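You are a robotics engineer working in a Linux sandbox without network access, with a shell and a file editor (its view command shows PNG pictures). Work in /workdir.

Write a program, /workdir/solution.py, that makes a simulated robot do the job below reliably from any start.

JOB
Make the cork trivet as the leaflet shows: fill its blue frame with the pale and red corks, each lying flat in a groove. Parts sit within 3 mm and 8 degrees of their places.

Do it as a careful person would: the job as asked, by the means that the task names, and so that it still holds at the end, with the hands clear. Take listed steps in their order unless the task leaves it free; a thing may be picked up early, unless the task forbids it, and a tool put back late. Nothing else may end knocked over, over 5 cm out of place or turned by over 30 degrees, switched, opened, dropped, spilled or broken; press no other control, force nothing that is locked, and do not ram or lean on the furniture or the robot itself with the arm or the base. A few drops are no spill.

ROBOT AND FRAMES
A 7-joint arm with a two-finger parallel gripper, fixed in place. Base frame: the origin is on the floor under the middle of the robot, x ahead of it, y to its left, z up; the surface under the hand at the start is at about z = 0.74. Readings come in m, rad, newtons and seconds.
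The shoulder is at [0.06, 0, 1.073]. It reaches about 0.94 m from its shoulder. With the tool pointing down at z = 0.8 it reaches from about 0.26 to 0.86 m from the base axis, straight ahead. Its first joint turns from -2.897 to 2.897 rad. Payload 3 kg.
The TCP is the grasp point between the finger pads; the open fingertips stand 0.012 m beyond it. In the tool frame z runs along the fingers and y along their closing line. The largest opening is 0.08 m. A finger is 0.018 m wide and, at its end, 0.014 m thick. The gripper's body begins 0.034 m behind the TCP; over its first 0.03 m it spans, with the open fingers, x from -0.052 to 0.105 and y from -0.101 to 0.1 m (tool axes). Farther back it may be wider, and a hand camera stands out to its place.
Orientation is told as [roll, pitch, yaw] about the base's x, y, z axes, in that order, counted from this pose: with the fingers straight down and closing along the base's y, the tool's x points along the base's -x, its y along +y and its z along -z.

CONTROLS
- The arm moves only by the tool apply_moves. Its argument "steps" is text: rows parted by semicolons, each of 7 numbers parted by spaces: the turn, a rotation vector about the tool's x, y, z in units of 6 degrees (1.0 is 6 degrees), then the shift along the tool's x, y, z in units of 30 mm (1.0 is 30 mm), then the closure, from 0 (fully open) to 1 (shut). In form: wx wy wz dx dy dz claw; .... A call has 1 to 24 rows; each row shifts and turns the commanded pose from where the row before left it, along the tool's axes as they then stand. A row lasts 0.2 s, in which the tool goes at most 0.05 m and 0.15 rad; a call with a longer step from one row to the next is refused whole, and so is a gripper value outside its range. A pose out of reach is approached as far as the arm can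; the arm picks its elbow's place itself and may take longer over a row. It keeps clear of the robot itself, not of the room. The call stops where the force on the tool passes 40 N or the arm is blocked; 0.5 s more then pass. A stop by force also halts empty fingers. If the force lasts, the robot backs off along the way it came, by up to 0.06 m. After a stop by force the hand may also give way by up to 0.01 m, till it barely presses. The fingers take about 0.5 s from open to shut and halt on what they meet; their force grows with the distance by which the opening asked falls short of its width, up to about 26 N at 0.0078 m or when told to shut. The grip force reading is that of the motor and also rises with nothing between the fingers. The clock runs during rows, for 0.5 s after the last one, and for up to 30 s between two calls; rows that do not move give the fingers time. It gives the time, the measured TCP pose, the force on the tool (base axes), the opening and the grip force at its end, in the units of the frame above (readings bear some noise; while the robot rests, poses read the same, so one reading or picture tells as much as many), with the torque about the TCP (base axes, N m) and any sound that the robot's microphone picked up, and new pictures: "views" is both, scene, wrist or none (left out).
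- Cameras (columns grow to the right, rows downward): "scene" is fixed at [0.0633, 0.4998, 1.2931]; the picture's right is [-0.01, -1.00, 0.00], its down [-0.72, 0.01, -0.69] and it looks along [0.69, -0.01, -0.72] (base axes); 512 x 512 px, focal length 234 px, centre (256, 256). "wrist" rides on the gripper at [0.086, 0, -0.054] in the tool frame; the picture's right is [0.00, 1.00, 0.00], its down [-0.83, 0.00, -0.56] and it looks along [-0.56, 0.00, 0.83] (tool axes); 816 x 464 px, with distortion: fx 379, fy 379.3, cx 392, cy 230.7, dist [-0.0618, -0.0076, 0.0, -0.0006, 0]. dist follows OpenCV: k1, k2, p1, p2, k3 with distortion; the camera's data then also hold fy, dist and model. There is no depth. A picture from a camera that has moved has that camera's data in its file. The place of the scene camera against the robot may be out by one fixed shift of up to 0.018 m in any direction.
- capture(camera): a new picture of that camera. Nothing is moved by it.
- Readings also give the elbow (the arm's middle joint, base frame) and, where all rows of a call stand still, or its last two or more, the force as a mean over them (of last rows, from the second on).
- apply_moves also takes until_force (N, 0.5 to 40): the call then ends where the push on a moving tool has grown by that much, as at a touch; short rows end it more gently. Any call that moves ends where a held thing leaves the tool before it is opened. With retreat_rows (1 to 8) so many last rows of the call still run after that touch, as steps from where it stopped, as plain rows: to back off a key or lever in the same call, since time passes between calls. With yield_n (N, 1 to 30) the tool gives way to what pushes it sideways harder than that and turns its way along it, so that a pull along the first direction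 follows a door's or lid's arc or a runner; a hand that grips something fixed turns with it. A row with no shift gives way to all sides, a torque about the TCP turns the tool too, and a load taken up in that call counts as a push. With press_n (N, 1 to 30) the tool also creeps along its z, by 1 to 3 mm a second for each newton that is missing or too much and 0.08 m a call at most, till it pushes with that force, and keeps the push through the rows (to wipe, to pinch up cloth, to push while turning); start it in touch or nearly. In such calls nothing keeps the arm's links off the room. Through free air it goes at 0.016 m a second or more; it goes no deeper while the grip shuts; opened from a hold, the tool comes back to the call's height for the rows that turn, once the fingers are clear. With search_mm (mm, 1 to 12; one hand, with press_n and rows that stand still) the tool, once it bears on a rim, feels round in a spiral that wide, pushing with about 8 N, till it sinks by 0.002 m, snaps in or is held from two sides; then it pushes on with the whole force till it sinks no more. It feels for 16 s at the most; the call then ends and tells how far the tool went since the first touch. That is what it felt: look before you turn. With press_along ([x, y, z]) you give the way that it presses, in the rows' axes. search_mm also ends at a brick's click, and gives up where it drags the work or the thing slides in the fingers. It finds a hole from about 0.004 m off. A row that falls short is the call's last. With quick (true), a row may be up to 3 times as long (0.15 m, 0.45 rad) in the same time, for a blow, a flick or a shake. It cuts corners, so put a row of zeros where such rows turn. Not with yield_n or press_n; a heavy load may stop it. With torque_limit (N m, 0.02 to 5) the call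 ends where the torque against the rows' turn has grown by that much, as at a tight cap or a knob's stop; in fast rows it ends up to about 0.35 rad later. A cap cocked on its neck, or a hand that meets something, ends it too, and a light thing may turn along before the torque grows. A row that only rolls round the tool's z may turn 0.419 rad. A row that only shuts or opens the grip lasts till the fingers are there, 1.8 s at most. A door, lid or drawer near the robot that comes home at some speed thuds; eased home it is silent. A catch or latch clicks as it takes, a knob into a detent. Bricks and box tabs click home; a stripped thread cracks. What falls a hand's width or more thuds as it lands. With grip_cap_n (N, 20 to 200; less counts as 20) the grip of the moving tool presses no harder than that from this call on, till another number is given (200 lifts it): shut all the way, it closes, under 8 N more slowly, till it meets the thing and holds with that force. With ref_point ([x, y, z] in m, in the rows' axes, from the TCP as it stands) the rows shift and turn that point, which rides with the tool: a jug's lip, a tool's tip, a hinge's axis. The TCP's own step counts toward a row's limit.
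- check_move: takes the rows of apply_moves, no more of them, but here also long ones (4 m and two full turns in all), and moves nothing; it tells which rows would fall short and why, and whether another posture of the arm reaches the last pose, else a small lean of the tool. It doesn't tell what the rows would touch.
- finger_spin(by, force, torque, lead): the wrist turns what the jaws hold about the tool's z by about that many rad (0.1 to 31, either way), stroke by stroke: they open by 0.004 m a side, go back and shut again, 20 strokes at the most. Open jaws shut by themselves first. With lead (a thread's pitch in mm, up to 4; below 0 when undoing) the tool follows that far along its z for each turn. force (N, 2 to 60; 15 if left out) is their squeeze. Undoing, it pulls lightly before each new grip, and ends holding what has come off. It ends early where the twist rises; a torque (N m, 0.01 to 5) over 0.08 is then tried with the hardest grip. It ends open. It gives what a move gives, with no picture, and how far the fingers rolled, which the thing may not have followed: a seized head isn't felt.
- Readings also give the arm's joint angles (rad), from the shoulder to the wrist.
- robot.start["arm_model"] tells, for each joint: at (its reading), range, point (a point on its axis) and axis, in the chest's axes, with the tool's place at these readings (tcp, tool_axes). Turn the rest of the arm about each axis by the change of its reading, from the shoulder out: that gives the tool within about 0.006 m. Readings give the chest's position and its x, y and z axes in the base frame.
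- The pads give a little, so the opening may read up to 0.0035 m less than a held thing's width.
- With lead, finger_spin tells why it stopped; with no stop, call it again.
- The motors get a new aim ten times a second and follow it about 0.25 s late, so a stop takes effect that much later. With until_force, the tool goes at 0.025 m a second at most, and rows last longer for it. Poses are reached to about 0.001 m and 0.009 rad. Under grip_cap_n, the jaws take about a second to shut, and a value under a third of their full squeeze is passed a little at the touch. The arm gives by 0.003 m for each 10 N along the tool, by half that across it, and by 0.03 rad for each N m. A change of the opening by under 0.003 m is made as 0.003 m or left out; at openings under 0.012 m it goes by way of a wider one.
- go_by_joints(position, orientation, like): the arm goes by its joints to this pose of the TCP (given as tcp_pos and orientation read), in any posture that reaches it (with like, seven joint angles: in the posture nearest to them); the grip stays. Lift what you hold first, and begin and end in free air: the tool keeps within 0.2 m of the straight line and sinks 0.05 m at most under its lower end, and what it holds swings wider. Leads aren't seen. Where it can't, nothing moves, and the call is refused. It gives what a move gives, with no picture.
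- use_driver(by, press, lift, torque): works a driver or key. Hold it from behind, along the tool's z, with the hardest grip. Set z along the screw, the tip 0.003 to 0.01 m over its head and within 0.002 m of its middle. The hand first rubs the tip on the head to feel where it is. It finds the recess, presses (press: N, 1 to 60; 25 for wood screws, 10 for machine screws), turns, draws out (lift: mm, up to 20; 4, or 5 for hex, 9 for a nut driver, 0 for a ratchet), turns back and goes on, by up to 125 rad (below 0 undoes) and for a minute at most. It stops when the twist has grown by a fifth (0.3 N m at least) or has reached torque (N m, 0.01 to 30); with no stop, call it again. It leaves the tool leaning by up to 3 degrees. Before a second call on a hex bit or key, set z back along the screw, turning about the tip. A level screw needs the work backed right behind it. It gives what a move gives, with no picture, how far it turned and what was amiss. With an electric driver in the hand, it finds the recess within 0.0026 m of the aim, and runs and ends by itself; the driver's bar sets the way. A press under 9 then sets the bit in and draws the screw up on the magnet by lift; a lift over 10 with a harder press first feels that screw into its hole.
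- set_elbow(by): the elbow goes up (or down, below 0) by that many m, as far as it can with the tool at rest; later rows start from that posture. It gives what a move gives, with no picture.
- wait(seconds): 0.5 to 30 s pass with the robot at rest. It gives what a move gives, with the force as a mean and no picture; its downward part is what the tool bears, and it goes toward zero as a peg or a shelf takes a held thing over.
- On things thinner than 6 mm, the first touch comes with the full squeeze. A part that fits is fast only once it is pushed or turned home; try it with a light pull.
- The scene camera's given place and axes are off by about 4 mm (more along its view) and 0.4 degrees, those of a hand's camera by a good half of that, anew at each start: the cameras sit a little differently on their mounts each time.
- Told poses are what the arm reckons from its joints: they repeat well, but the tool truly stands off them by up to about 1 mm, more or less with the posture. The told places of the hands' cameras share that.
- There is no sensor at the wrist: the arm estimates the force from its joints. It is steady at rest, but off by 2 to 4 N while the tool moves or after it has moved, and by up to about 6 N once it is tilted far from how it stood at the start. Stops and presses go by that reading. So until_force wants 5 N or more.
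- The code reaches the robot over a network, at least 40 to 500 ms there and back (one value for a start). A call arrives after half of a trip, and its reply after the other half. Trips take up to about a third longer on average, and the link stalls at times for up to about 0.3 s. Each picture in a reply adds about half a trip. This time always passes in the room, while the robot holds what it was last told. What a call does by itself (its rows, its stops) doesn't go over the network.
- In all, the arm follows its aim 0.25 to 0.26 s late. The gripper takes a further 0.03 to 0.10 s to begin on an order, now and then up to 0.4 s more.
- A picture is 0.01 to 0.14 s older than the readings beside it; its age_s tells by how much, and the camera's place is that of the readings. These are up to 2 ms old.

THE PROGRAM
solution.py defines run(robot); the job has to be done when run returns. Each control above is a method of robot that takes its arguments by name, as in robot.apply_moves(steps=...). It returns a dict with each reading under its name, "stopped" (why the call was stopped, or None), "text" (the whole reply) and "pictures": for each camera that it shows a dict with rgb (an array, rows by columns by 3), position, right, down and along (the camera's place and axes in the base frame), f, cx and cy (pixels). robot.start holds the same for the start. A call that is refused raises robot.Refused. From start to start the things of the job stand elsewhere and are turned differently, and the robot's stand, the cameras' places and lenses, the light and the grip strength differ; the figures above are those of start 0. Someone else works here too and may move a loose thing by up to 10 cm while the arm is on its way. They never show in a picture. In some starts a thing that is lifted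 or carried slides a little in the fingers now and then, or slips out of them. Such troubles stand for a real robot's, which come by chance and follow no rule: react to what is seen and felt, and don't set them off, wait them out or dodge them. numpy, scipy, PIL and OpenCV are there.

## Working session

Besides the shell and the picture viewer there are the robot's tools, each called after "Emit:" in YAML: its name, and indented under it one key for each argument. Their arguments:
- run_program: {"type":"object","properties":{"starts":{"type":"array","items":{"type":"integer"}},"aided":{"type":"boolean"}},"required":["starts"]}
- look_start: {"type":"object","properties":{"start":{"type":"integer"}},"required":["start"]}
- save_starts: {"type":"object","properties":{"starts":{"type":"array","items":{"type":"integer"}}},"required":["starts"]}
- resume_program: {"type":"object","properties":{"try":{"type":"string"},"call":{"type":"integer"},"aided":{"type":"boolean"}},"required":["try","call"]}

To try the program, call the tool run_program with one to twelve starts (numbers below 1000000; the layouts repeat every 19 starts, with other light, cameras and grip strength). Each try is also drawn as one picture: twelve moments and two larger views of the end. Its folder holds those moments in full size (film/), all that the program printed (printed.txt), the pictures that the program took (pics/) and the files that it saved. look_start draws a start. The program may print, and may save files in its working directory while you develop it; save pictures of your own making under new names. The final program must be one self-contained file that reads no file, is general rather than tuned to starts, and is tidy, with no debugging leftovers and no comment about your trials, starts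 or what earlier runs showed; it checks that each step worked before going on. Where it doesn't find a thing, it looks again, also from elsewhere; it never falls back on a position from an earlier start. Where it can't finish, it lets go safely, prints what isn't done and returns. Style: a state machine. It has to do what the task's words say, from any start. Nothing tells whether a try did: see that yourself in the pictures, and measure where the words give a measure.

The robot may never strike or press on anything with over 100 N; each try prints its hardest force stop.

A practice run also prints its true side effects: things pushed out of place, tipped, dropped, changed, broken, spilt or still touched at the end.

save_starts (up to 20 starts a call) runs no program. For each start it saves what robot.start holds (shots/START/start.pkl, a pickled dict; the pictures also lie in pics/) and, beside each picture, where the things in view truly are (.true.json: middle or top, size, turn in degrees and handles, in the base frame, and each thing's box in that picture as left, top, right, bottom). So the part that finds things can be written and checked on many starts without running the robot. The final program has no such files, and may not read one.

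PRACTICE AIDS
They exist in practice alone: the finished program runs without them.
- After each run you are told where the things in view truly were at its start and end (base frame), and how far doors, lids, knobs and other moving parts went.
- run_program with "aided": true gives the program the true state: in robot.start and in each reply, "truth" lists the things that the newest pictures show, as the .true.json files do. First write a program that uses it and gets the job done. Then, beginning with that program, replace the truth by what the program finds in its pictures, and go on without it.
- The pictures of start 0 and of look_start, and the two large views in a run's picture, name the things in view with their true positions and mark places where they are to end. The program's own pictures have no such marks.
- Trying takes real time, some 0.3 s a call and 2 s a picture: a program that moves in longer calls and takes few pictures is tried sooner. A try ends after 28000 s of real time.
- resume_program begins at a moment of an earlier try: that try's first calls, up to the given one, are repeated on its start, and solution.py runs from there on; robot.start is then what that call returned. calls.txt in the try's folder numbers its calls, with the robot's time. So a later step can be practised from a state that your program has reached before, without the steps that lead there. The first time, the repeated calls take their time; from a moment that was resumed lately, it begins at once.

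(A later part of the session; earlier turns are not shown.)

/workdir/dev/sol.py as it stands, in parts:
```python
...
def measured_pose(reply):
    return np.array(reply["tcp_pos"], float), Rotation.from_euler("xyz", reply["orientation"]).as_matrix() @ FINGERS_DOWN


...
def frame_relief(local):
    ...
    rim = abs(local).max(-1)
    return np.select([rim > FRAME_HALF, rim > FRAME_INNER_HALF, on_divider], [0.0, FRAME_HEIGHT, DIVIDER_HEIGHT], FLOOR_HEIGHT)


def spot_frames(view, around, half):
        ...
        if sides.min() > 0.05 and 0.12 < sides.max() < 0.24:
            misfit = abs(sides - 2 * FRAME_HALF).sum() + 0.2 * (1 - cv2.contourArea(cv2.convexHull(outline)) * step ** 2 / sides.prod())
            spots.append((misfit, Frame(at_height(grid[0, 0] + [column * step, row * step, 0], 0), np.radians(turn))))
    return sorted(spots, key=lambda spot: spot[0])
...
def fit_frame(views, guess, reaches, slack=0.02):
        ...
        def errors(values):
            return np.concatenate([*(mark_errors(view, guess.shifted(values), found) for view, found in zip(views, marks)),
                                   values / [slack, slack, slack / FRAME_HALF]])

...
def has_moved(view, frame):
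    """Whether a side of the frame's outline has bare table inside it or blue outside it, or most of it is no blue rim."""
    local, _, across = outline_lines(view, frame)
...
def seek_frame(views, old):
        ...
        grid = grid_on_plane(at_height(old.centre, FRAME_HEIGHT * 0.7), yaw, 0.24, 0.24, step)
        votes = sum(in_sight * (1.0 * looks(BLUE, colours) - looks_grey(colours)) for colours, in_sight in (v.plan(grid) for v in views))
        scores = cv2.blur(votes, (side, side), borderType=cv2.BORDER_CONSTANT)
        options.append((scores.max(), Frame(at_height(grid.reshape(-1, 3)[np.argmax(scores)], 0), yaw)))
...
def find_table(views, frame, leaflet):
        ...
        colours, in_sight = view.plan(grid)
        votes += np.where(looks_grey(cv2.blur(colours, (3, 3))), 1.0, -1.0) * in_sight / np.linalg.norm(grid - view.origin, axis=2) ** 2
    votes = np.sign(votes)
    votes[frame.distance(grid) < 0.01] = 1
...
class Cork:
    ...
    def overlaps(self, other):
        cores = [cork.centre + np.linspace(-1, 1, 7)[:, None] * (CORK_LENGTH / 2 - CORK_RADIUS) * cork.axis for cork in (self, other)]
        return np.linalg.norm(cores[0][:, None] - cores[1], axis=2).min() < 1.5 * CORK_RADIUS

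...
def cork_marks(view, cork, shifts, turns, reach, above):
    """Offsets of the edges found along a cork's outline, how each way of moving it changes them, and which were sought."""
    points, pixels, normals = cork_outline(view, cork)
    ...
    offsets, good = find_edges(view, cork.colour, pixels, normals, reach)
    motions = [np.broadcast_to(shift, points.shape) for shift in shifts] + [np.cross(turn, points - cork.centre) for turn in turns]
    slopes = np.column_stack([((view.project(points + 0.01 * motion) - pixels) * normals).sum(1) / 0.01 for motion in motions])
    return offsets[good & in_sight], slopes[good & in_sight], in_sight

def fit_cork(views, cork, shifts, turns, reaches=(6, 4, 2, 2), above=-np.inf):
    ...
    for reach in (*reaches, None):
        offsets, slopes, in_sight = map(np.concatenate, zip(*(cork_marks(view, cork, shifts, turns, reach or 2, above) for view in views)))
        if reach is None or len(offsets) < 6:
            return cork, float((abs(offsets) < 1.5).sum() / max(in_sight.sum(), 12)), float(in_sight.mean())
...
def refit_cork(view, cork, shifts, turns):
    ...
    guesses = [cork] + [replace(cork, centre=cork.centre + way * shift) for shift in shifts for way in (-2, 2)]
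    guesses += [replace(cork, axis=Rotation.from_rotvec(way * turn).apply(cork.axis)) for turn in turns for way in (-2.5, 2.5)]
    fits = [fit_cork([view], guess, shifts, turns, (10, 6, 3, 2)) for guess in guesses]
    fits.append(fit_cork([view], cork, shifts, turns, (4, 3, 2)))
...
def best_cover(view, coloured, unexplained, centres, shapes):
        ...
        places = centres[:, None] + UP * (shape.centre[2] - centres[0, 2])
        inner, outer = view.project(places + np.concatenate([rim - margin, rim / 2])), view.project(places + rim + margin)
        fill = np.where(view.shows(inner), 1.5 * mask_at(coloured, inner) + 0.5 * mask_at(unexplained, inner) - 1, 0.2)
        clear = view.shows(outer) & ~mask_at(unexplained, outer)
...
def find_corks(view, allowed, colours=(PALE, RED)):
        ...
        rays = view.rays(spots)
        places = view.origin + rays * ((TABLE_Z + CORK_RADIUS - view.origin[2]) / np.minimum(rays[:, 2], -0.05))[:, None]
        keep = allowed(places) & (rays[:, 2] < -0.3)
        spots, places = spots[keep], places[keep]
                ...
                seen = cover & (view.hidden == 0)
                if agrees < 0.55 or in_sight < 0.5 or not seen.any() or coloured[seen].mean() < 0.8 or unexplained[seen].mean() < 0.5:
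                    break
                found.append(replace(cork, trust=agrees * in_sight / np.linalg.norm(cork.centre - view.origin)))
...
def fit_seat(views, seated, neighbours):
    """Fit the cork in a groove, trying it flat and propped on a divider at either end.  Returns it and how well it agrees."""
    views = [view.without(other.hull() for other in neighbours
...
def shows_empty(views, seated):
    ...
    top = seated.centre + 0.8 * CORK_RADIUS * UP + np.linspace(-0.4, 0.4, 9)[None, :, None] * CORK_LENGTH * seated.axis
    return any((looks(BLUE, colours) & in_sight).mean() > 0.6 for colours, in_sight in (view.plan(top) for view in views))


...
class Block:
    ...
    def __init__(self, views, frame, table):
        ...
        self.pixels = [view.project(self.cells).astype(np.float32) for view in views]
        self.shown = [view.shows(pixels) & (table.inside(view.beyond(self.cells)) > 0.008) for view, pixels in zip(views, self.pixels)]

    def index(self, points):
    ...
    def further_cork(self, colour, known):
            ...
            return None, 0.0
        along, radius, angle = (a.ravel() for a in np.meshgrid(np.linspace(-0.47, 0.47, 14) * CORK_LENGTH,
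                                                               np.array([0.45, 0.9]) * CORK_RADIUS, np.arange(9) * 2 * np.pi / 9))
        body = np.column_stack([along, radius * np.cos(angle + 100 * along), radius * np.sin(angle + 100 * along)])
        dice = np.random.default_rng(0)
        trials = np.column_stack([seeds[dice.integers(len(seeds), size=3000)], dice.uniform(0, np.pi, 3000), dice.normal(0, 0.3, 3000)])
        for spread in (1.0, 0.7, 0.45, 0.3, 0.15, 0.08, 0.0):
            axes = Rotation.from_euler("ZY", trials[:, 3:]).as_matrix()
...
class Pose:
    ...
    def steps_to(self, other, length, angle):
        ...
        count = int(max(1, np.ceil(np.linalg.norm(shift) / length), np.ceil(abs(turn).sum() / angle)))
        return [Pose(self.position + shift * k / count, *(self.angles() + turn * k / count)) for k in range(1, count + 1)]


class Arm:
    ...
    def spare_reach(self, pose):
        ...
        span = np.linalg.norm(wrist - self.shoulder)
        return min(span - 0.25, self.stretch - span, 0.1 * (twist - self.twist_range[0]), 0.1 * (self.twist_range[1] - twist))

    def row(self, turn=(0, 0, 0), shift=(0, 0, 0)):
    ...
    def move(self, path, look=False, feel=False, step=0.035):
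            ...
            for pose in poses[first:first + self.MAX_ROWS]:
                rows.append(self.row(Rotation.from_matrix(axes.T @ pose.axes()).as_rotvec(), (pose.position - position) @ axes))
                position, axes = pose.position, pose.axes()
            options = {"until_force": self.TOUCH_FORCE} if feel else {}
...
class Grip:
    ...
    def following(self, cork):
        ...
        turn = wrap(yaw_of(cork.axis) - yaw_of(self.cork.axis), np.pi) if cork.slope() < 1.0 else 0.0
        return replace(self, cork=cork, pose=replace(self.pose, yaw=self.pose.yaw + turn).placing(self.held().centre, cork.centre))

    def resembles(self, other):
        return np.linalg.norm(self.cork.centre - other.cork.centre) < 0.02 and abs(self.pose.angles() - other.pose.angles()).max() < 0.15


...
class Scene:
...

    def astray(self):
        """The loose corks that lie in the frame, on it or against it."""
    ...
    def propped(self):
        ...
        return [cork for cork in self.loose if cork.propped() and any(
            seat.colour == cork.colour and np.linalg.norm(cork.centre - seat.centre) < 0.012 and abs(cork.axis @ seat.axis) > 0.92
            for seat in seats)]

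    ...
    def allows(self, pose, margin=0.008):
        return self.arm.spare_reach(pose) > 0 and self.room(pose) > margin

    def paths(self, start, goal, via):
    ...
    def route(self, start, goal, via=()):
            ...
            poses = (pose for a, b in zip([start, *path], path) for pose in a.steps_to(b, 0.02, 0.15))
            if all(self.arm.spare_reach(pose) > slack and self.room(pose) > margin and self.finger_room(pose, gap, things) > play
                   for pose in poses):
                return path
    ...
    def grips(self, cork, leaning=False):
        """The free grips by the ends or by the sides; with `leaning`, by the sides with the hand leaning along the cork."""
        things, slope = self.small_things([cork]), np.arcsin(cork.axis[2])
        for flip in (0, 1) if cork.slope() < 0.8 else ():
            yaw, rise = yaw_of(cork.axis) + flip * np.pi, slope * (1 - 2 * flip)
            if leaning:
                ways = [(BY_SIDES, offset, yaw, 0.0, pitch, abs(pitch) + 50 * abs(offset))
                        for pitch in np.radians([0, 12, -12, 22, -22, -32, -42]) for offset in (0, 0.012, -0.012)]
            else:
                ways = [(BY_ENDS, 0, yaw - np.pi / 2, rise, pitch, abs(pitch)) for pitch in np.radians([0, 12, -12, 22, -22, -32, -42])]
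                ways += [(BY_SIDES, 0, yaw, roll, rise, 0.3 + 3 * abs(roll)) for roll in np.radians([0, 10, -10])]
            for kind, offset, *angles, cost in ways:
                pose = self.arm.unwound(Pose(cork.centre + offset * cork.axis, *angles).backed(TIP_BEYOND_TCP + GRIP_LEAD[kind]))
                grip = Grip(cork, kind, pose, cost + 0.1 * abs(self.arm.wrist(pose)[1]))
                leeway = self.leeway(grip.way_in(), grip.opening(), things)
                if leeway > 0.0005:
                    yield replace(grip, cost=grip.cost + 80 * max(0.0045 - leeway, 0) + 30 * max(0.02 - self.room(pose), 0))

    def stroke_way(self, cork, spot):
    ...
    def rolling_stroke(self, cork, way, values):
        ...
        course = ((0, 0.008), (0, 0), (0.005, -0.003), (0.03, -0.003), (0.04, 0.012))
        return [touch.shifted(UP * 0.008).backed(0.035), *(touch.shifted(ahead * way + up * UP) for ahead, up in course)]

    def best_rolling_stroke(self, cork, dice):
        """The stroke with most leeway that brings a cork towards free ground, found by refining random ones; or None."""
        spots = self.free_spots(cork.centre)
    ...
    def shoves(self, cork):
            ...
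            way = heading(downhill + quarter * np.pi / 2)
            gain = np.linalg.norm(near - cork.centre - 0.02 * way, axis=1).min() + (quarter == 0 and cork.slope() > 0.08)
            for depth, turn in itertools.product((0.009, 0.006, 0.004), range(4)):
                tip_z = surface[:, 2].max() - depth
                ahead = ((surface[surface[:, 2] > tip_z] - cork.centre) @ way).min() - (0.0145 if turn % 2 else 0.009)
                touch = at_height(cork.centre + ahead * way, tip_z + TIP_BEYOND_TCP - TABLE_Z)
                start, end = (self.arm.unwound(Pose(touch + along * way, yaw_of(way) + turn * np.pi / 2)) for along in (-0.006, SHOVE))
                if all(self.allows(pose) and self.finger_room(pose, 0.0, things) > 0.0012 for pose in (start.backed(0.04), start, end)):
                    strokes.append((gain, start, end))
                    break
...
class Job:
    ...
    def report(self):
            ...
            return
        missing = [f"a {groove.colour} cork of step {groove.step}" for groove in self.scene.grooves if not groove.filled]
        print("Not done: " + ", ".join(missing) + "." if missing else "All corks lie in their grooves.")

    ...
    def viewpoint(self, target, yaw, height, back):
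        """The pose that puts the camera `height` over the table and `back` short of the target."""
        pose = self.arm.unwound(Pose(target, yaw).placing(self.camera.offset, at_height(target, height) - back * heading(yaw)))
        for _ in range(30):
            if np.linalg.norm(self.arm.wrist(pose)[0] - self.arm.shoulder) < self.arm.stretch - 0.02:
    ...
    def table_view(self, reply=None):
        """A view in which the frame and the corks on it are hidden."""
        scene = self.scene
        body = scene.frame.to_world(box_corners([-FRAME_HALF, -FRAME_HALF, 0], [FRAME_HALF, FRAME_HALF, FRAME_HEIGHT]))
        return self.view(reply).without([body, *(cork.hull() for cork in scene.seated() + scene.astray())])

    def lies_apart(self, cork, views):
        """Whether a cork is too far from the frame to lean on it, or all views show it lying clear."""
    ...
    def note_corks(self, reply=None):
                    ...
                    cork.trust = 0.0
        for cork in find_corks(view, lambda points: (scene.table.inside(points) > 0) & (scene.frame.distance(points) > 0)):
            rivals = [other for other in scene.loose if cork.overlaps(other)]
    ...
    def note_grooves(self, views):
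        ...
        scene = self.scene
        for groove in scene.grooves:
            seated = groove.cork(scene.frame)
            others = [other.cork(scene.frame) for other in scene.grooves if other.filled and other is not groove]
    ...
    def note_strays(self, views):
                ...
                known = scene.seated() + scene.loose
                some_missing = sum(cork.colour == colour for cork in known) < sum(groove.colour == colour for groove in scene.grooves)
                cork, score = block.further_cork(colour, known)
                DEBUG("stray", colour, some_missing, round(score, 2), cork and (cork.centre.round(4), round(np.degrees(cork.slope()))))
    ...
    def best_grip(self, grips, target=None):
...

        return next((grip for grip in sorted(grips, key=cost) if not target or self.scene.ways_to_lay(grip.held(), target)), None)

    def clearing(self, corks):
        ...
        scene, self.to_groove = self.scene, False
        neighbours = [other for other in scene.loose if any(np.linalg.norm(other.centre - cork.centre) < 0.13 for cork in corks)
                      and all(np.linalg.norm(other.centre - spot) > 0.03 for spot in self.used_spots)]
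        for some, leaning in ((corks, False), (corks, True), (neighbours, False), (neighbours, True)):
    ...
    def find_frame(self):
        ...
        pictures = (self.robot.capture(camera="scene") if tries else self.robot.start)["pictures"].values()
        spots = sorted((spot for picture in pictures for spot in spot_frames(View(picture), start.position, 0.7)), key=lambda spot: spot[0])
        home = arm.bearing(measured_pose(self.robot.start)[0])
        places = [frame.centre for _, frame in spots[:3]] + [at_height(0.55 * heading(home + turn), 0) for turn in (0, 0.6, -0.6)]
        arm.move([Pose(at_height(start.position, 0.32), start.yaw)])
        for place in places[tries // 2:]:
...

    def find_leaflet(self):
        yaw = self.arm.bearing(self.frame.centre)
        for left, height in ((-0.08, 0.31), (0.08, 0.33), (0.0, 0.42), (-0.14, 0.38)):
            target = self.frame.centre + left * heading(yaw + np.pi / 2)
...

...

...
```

```bash
cd /workdir; cp dev/sol.py dev/sol_before_wrap.py; cat > /tmp/e5.py <<'EOF'
import sys; sys.path.insert(0,'dev')
from ed import *
def R(f,*pairs):
    for a,b in zip(pairs[::2],pairs[1::2]): sub(f,a,b)
R('10_head.py',
'''    return np.array(reply["tcp_pos"], float), Rotation.from_euler("xyz", reply["orientation"]).as_matrix() @ FINGERS_DOWN''',
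'''    """The TCP's place and the tool's axes (as columns) at the end of a call."""
    axes = Rotation.from_euler("xyz", reply["orientation"]).as_matrix() @ FINGERS_DOWN
    return np.array(reply["tcp_pos"], float), axes''')
R('30_frame.py',
'''on_divider], [0.0, FRAME_HEIGHT, DIVIDER_HEIGHT], FLOOR_HEIGHT)''','''on_divider],
                     [0.0, FRAME_HEIGHT, DIVIDER_HEIGHT], FLOOR_HEIGHT)''',
'''            misfit = abs(sides - 2 * FRAME_HALF).sum() + 0.2 * (1 - cv2.contourArea(cv2.convexHull(outline)) * step ** 2 / sides.prod())
''','''            squareness = cv2.contourArea(cv2.convexHull(outline)) * step ** 2 / sides.prod()
            misfit = abs(sides - 2 * FRAME_HALF).sum() + 0.2 * (1 - squareness)
''',
'''            return np.concatenate([*(mark_errors(view, guess.shifted(values), found) for view, found in zip(views, marks)),
                                   values / [slack, slack, slack / FRAME_HALF]])''',
'''            seen = [mark_errors(view, guess.shifted(values), found) for view, found in zip(views, marks)]
            return np.concatenate([*seen, values / [slack, slack, slack / FRAME_HALF]])''',
'''Whether a side of the frame's outline has bare table inside it or blue outside it, or most of it is no blue rim.''',
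'''Whether a side of the outline has bare table inside it or blue outside it, or most of it is no blue rim.''',
'''looks_grey(colours)) for colours, in_sight in (v.plan(grid) for v in views))''','''looks_grey(colours))
                    for colours, in_sight in (view.plan(grid) for view in views))''')
R('40_room.py',
'''        votes += np.where(looks_grey(cv2.blur(colours, (3, 3))), 1.0, -1.0) * in_sight / np.linalg.norm(grid - view.origin, axis=2) ** 2
''','''        grey = looks_grey(cv2.blur(colours, (3, 3)))
        votes += np.where(grey, 1.0, -1.0) * in_sight / np.linalg.norm(grid - view.origin, axis=2) ** 2
''')
R('50_corks.py',
'''        cores = [cork.centre + np.linspace(-1, 1, 7)[:, None] * (CORK_LENGTH / 2 - CORK_RADIUS) * cork.axis for cork in (self, other)]
''','''        along = np.linspace(-1, 1, 7)[:, None] * (CORK_LENGTH / 2 - CORK_RADIUS)
        cores = [cork.centre + along * cork.axis for cork in (self, other)]
''',
'''Offsets of the edges found along a cork's outline, how each way of moving it changes them, and which were sought.''',
'''Offsets of the edges found along a cork's outline, how each motion changes them, and which were sought.''',
'''for shift in shifts] + [np.cross(turn, points - cork.centre) for turn in turns]''','''for shift in shifts]
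    motions += [np.cross(turn, points - cork.centre) for turn in turns]''',
'''.sum(1) / 0.01 for motion in motions])''','''.sum(1) / 0.01
                              for motion in motions])''',
'''        offsets, slopes, in_sight = map(np.concatenate, zip(*(cork_marks(view, cork, shifts, turns, reach or 2, above) for view in views)))
''','''        marks = [cork_marks(view, cork, shifts, turns, reach or 2, above) for view in views]
        offsets, slopes, in_sight = map(np.concatenate, zip(*marks))
''',
'''.apply(cork.axis)) for turn in turns for way in (-2.5, 2.5)]''','''.apply(cork.axis))
                for turn in turns for way in (-2.5, 2.5)]''',
'''        inner, outer = view.project(places + np.concatenate([rim - margin, rim / 2])), view.project(places + rim + margin)
''','''        inner = view.project(places + np.concatenate([rim - margin, rim / 2]))
        outer = view.project(places + rim + margin)
''',
'''        places = view.origin + rays * ((TABLE_Z + CORK_RADIUS - view.origin[2]) / np.minimum(rays[:, 2], -0.05))[:, None]
''','''        depths = (TABLE_Z + CORK_RADIUS - view.origin[2]) / np.minimum(rays[:, 2], -0.05)
        places = view.origin + rays * depths[:, None]
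''',
'''                if agrees < 0.55 or in_sight < 0.5 or not seen.any() or coloured[seen].mean() < 0.8 or unexplained[seen].mean() < 0.5:
''','''                if (agrees < 0.55 or in_sight < 0.5 or not seen.any()
                        or coloured[seen].mean() < 0.8 or unexplained[seen].mean() < 0.5):
''')
R('55_block.py',
'''Fit the cork in a groove, trying it flat and propped on a divider at either end.  Returns it and how well it agrees.''',
'''The cork in a groove, tried flat and propped on a divider at either end, and how well it agrees.''',
'''> 0.6 for colours, in_sight in (view.plan(top) for view in views))''','''> 0.6
               for colours, in_sight in (view.plan(top) for view in views))''',
'''> 0.008) for view, pixels in zip(views, self.pixels)]''','''> 0.008)
                      for view, pixels in zip(views, self.pixels)]''',
'''np.meshgrid(np.linspace(-0.47, 0.47, 14) * CORK_LENGTH,
                                                               np.array([0.45, 0.9]) * CORK_RADIUS, np.arange(9) * 2 * np.pi / 9))''',
'''np.meshgrid(np.linspace(-0.47, 0.47, 14) * CORK_LENGTH,
                                                               np.array([0.45, 0.9]) * CORK_RADIUS,
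                                                               np.arange(9) * 2 * np.pi / 9))''',
'''size=3000)], dice.uniform(0, np.pi, 3000), dice.normal(0, 0.3, 3000)])''','''size=3000)],
                                 dice.uniform(0, np.pi, 3000), dice.normal(0, 0.3, 3000)])''')
s=open('src/55_block.py').read().replace('trials','poses').replace('''size=3000)],
                                 dice''','''size=3000)],
                                 dice''');open('src/55_block.py','w').write(s)
R('60_arm.py',
'''turn * k / count)) for k in range(1, count + 1)]''','''turn * k / count))
                for k in range(1, count + 1)]''',
'''        return min(span - 0.25, self.stretch - span, 0.1 * (twist - self.twist_range[0]), 0.1 * (self.twist_range[1] - twist))
''','''        spare_twist = min(twist - self.twist_range[0], self.twist_range[1] - twist)
        return min(span - 0.25, self.stretch - span, 0.1 * spare_twist)
''',
'''                rows.append(self.row(Rotation.from_matrix(axes.T @ pose.axes()).as_rotvec(), (pose.position - position) @ axes))
''','''                turn = Rotation.from_matrix(axes.T @ pose.axes()).as_rotvec()
                rows.append(self.row(turn, (pose.position - position) @ axes))
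''')
R('70_plan.py',
'''        return replace(self, cork=cork, pose=replace(self.pose, yaw=self.pose.yaw + turn).placing(self.held().centre, cork.centre))
''','''        turned = replace(self.pose, yaw=self.pose.yaw + turn)
        return replace(self, cork=cork, pose=turned.placing(self.held().centre, cork.centre))
''',
'''        return np.linalg.norm(self.cork.centre - other.cork.centre) < 0.02 and abs(self.pose.angles() - other.pose.angles()).max() < 0.15
''','''        return (np.linalg.norm(self.cork.centre - other.cork.centre) < 0.02
                and abs(self.pose.angles() - other.pose.angles()).max() < 0.15)
''',
'''< 0.012 and abs(cork.axis @ seat.axis) > 0.92
            for seat in seats)]''','''< 0.012
            and abs(cork.axis @ seat.axis) > 0.92 for seat in seats)]''',
'''> margin and self.finger_room(pose, gap, things) > play
                   for pose in poses):''','''> margin
                   and self.finger_room(pose, gap, things) > play for pose in poses):''',
'''The free grips by the ends or by the sides; with `leaning`, by the sides with the hand leaning along the cork.''',
'''The free grips by the ends or the sides; with `leaning`, by the sides with the hand leaning lengthwise.''',
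'''        things, slope = self.small_things([cork]), np.arcsin(cork.axis[2])
''','''        things, slope = self.small_things([cork]), np.arcsin(cork.axis[2])
        pitches = np.radians([0, 12, -12, 22, -22, -32, -42])
''',
'''for pitch in np.radians([0, 12, -12, 22, -22, -32, -42]) for offset''','''for pitch in pitches for offset''',
'''for pitch in np.radians([0, 12, -12, 22, -22, -32, -42])]''','''for pitch in pitches]''',
'''                pose = self.arm.unwound(Pose(cork.centre + offset * cork.axis, *angles).backed(TIP_BEYOND_TCP + GRIP_LEAD[kind]))
''','''                pose = Pose(cork.centre + offset * cork.axis, *angles).backed(TIP_BEYOND_TCP + GRIP_LEAD[kind])
                pose = self.arm.unwound(pose)
''',
'''                    yield replace(grip, cost=grip.cost + 80 * max(0.0045 - leeway, 0) + 30 * max(0.02 - self.room(pose), 0))
''','''                    tightness = 80 * max(0.0045 - leeway, 0) + 30 * max(0.02 - self.room(pose), 0)
                    yield replace(grip, cost=grip.cost + tightness)
''',
'''.backed(0.035), *(touch.shifted(ahead * way + up * UP) for ahead, up in course)]''','''.backed(0.035),
                *(touch.shifted(ahead * way + up * UP) for ahead, up in course)]''',
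'''The stroke with most leeway that brings a cork towards free ground, found by refining random ones; or None.''',
'''The stroke with most leeway that brings a cork towards free ground, refined from random ones; or None.''',
'''            gain = np.linalg.norm(near - cork.centre - 0.02 * way, axis=1).min() + (quarter == 0 and cork.slope() > 0.08)
''','''            gain = np.linalg.norm(near - cork.centre - 0.02 * way, axis=1).min()
            gain += quarter == 0 and cork.slope() > 0.08
''',
'''turn * np.pi / 2)) for along in (-0.006, SHOVE))''','''turn * np.pi / 2))
                              for along in (-0.006, SHOVE))''',
'''> 0.0012 for pose in (start.backed(0.04), start, end)):''','''> 0.0012
                       for pose in (start.backed(0.04), start, end)):''')
R('80_job.py',
'''of step {groove.step}" for groove in self.scene.grooves if not groove.filled]''','''of step {groove.step}"
                   for groove in self.scene.grooves if not groove.filled]''',
'''        pose = self.arm.unwound(Pose(target, yaw).placing(self.camera.offset, at_height(target, height) - back * heading(yaw)))
''','''        eye = at_height(target, height) - back * heading(yaw)
        pose = self.arm.unwound(Pose(target, yaw).placing(self.camera.offset, eye))
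''',
'''find_corks(view, lambda points: (scene.table.inside(points) > 0) & (scene.frame.distance(points) > 0)):''','''find_corks(view, scene.on_bare_table):''',
'''                some_missing = sum(cork.colour == colour for cork in known) < sum(groove.colour == colour for groove in scene.grooves)
''','''                wanted = sum(groove.colour == colour for groove in scene.grooves)
                some_missing = sum(cork.colour == colour for cork in known) < wanted
''',
'''sorted(grips, key=cost) if not target or''','''sorted(grips, key=cost)
                     if not target or''',
'''        neighbours = [other for other in scene.loose if any(np.linalg''','''        neighbours = [other for other in scene.loose
                      if any(np.linalg''',
'''start.position, 0.7)), key=lambda spot: spot[0])''','''start.position, 0.7)),
                       key=lambda spot: spot[0])''',
'''spots[:3]] + [at_height(0.55''','''spots[:3]]
        places += [at_height(0.55''',
'''        leaflet = find_leaflet([self.camera.view(shot) for shot in (*self.shots[:2], right, middle, left)], frame) or self.leaflet
''','''        facing = [self.camera.view(shot) for shot in (*self.shots[:2], right, middle, left)]
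        leaflet = find_leaflet(facing, frame) or self.leaflet
''',
'''for groove in scene.grooves if not groove.filled and groove not in self.given_up), None)''','''for groove in scene.grooves
                            if not groove.filled and groove not in self.given_up), None)''',
'''            self.grip, self.to_groove = self.best_grip((grip for cork in corks for grip in scene.grips(cork)), target), True
''','''            self.to_groove = True
            self.grip = self.best_grip((grip for cork in corks for grip in scene.grips(cork)), target)
''',
'''        cork = refit_cork(self.camera.view(self.arm.reply), expected, (axes * [0.002, 0.001, 0.003]).T, [0.06 * axes[:, 1]])
''','''        slides, turns = (axes * [0.002, 0.001, 0.003]).T, [0.06 * axes[:, 1]]
        cork = refit_cork(self.camera.view(self.arm.reply), expected, slides, turns)
''',
'''        arm.move([release.shifted(UP * max(hover.position[2] - release.position[2] - 0.004, 0.003)), release], feel=True)
''','''        lined_up = release.shifted(UP * max(hover.position[2] - release.position[2] - 0.004, 0.003))
        arm.move([lined_up, release], feel=True)
''',
'''> 0.0025 for p in (pose, pose.backed(HOVER)))
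                    and scene.route(now, above)):''','''> 0.0025
                    for p in (pose, pose.backed(HOVER))) and scene.route(now, above)):''',
'''        scene = self.scene
        turns = (-1.2, 0.0, 1.2) if self.arm.pose().yaw < scene.table.yaw else (1.2, 0.0, -1.2)
        shots = list(self.shots_from(self.viewpoint(scene.frame.centre, scene.table.yaw + turn, 0.20, 0.13) for turn in turns))
''','''        scene = self.scene
        centre, yaw = scene.frame.centre, scene.table.yaw
        turns = (-1.2, 0.0, 1.2) if self.arm.pose().yaw < yaw else (1.2, 0.0, -1.2)
        shots = list(self.shots_from(self.viewpoint(centre, yaw + turn, 0.20, 0.13) for turn in turns))
''',
'''self.viewpoint(scene.frame.centre, scene.table.yaw + turn, 0.25, 0.19)''','''self.viewpoint(centre, yaw + turn, 0.25, 0.19)''',
'''    def finish(self):
''','''    def finish(self):
        """Take the hand well clear of the trivet."""
''',
'''    def find_leaflet(self):
''','''    def find_leaflet(self):
        """Find the leaflet behind the frame, which the hand has to keep clear of."""
''',
'''        """Roll a cork that no grip gets at, by a light stroke over its top."""''','''        """Roll or draw a cork that no grip gets at, by a light stroke over its top."""''',
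'''            self.go(stroke[1:3], step=0.01)''','''            self.go(stroke[1:3], step=0.01)''')
sub('70_plan.py','''    def astray(self):''','''    def on_bare_table(self, points):
        return (self.table.inside(points) > 0) & (self.frame.distance(points) > 0)

    def astray(self):''')
EOF
python3 /tmp/e5.py; sed -i '/^python3 -c/d' dev/build.sh; cat > dev/build.sh <<'EOF'
#!/bin/bash
# dev/sol.py keeps the DEBUG lines, dev/final.py has none
cd /workdir && cat src/[0-9]*.py > dev/sol.py && grep -v '^ *DEBUG(' dev/sol.py > dev/final.py && printf '\n\ndef DEBUG(*a):\n    pass\n' >> dev/sol.py
EOF
dev/build.sh; python3 dev/lint.py; grep -n '.\{121,\}' dev/final.py; grep -n "size=3000" -A1 dev/final.py; tail -c 300 dev/final.py | cat -A | tail -8
```

```text
undefined set()
1882 lines; >120: 0 >132: 0 max 120
[]
896:        poses = np.column_stack([seeds[dice.integers(len(seeds), size=3000)],
897-                                 dice.uniform(0, np.pi, 3000), dice.normal(0, 0.3, 3000)])
    def finish(self):$
        """Take the hand well clear of the trivet."""$
        self.travel(self.viewpoint(self.scene.frame.centre, self.scene.table.yaw, 0.32, 0.2), look=False)$
        return None$
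$
$
def run(robot):$
    Job(robot).run()$
```

```bash
cd /workdir/dev; cat > t_same.py <<'EOF'
from setup import *
exec(open('faults2.py').read(),S.__dict__)
L=loadlog(sys.argv[1]);rb=Replay(L,True)
try: S.run(rb);print('same to the end',rb.i,len(L)-1)
except Replay.End as e: print(e)
EOF
(python3 t_same.py 019_start25 & python3 t_same.py 019_start21 & wait) 2>&1 | tail; cd ..; cp dev/final.py solution.py
```

```text
All corks lie in their grooves.
same to the end 244 244
All corks lie in their grooves.
same to the end 266 266
```

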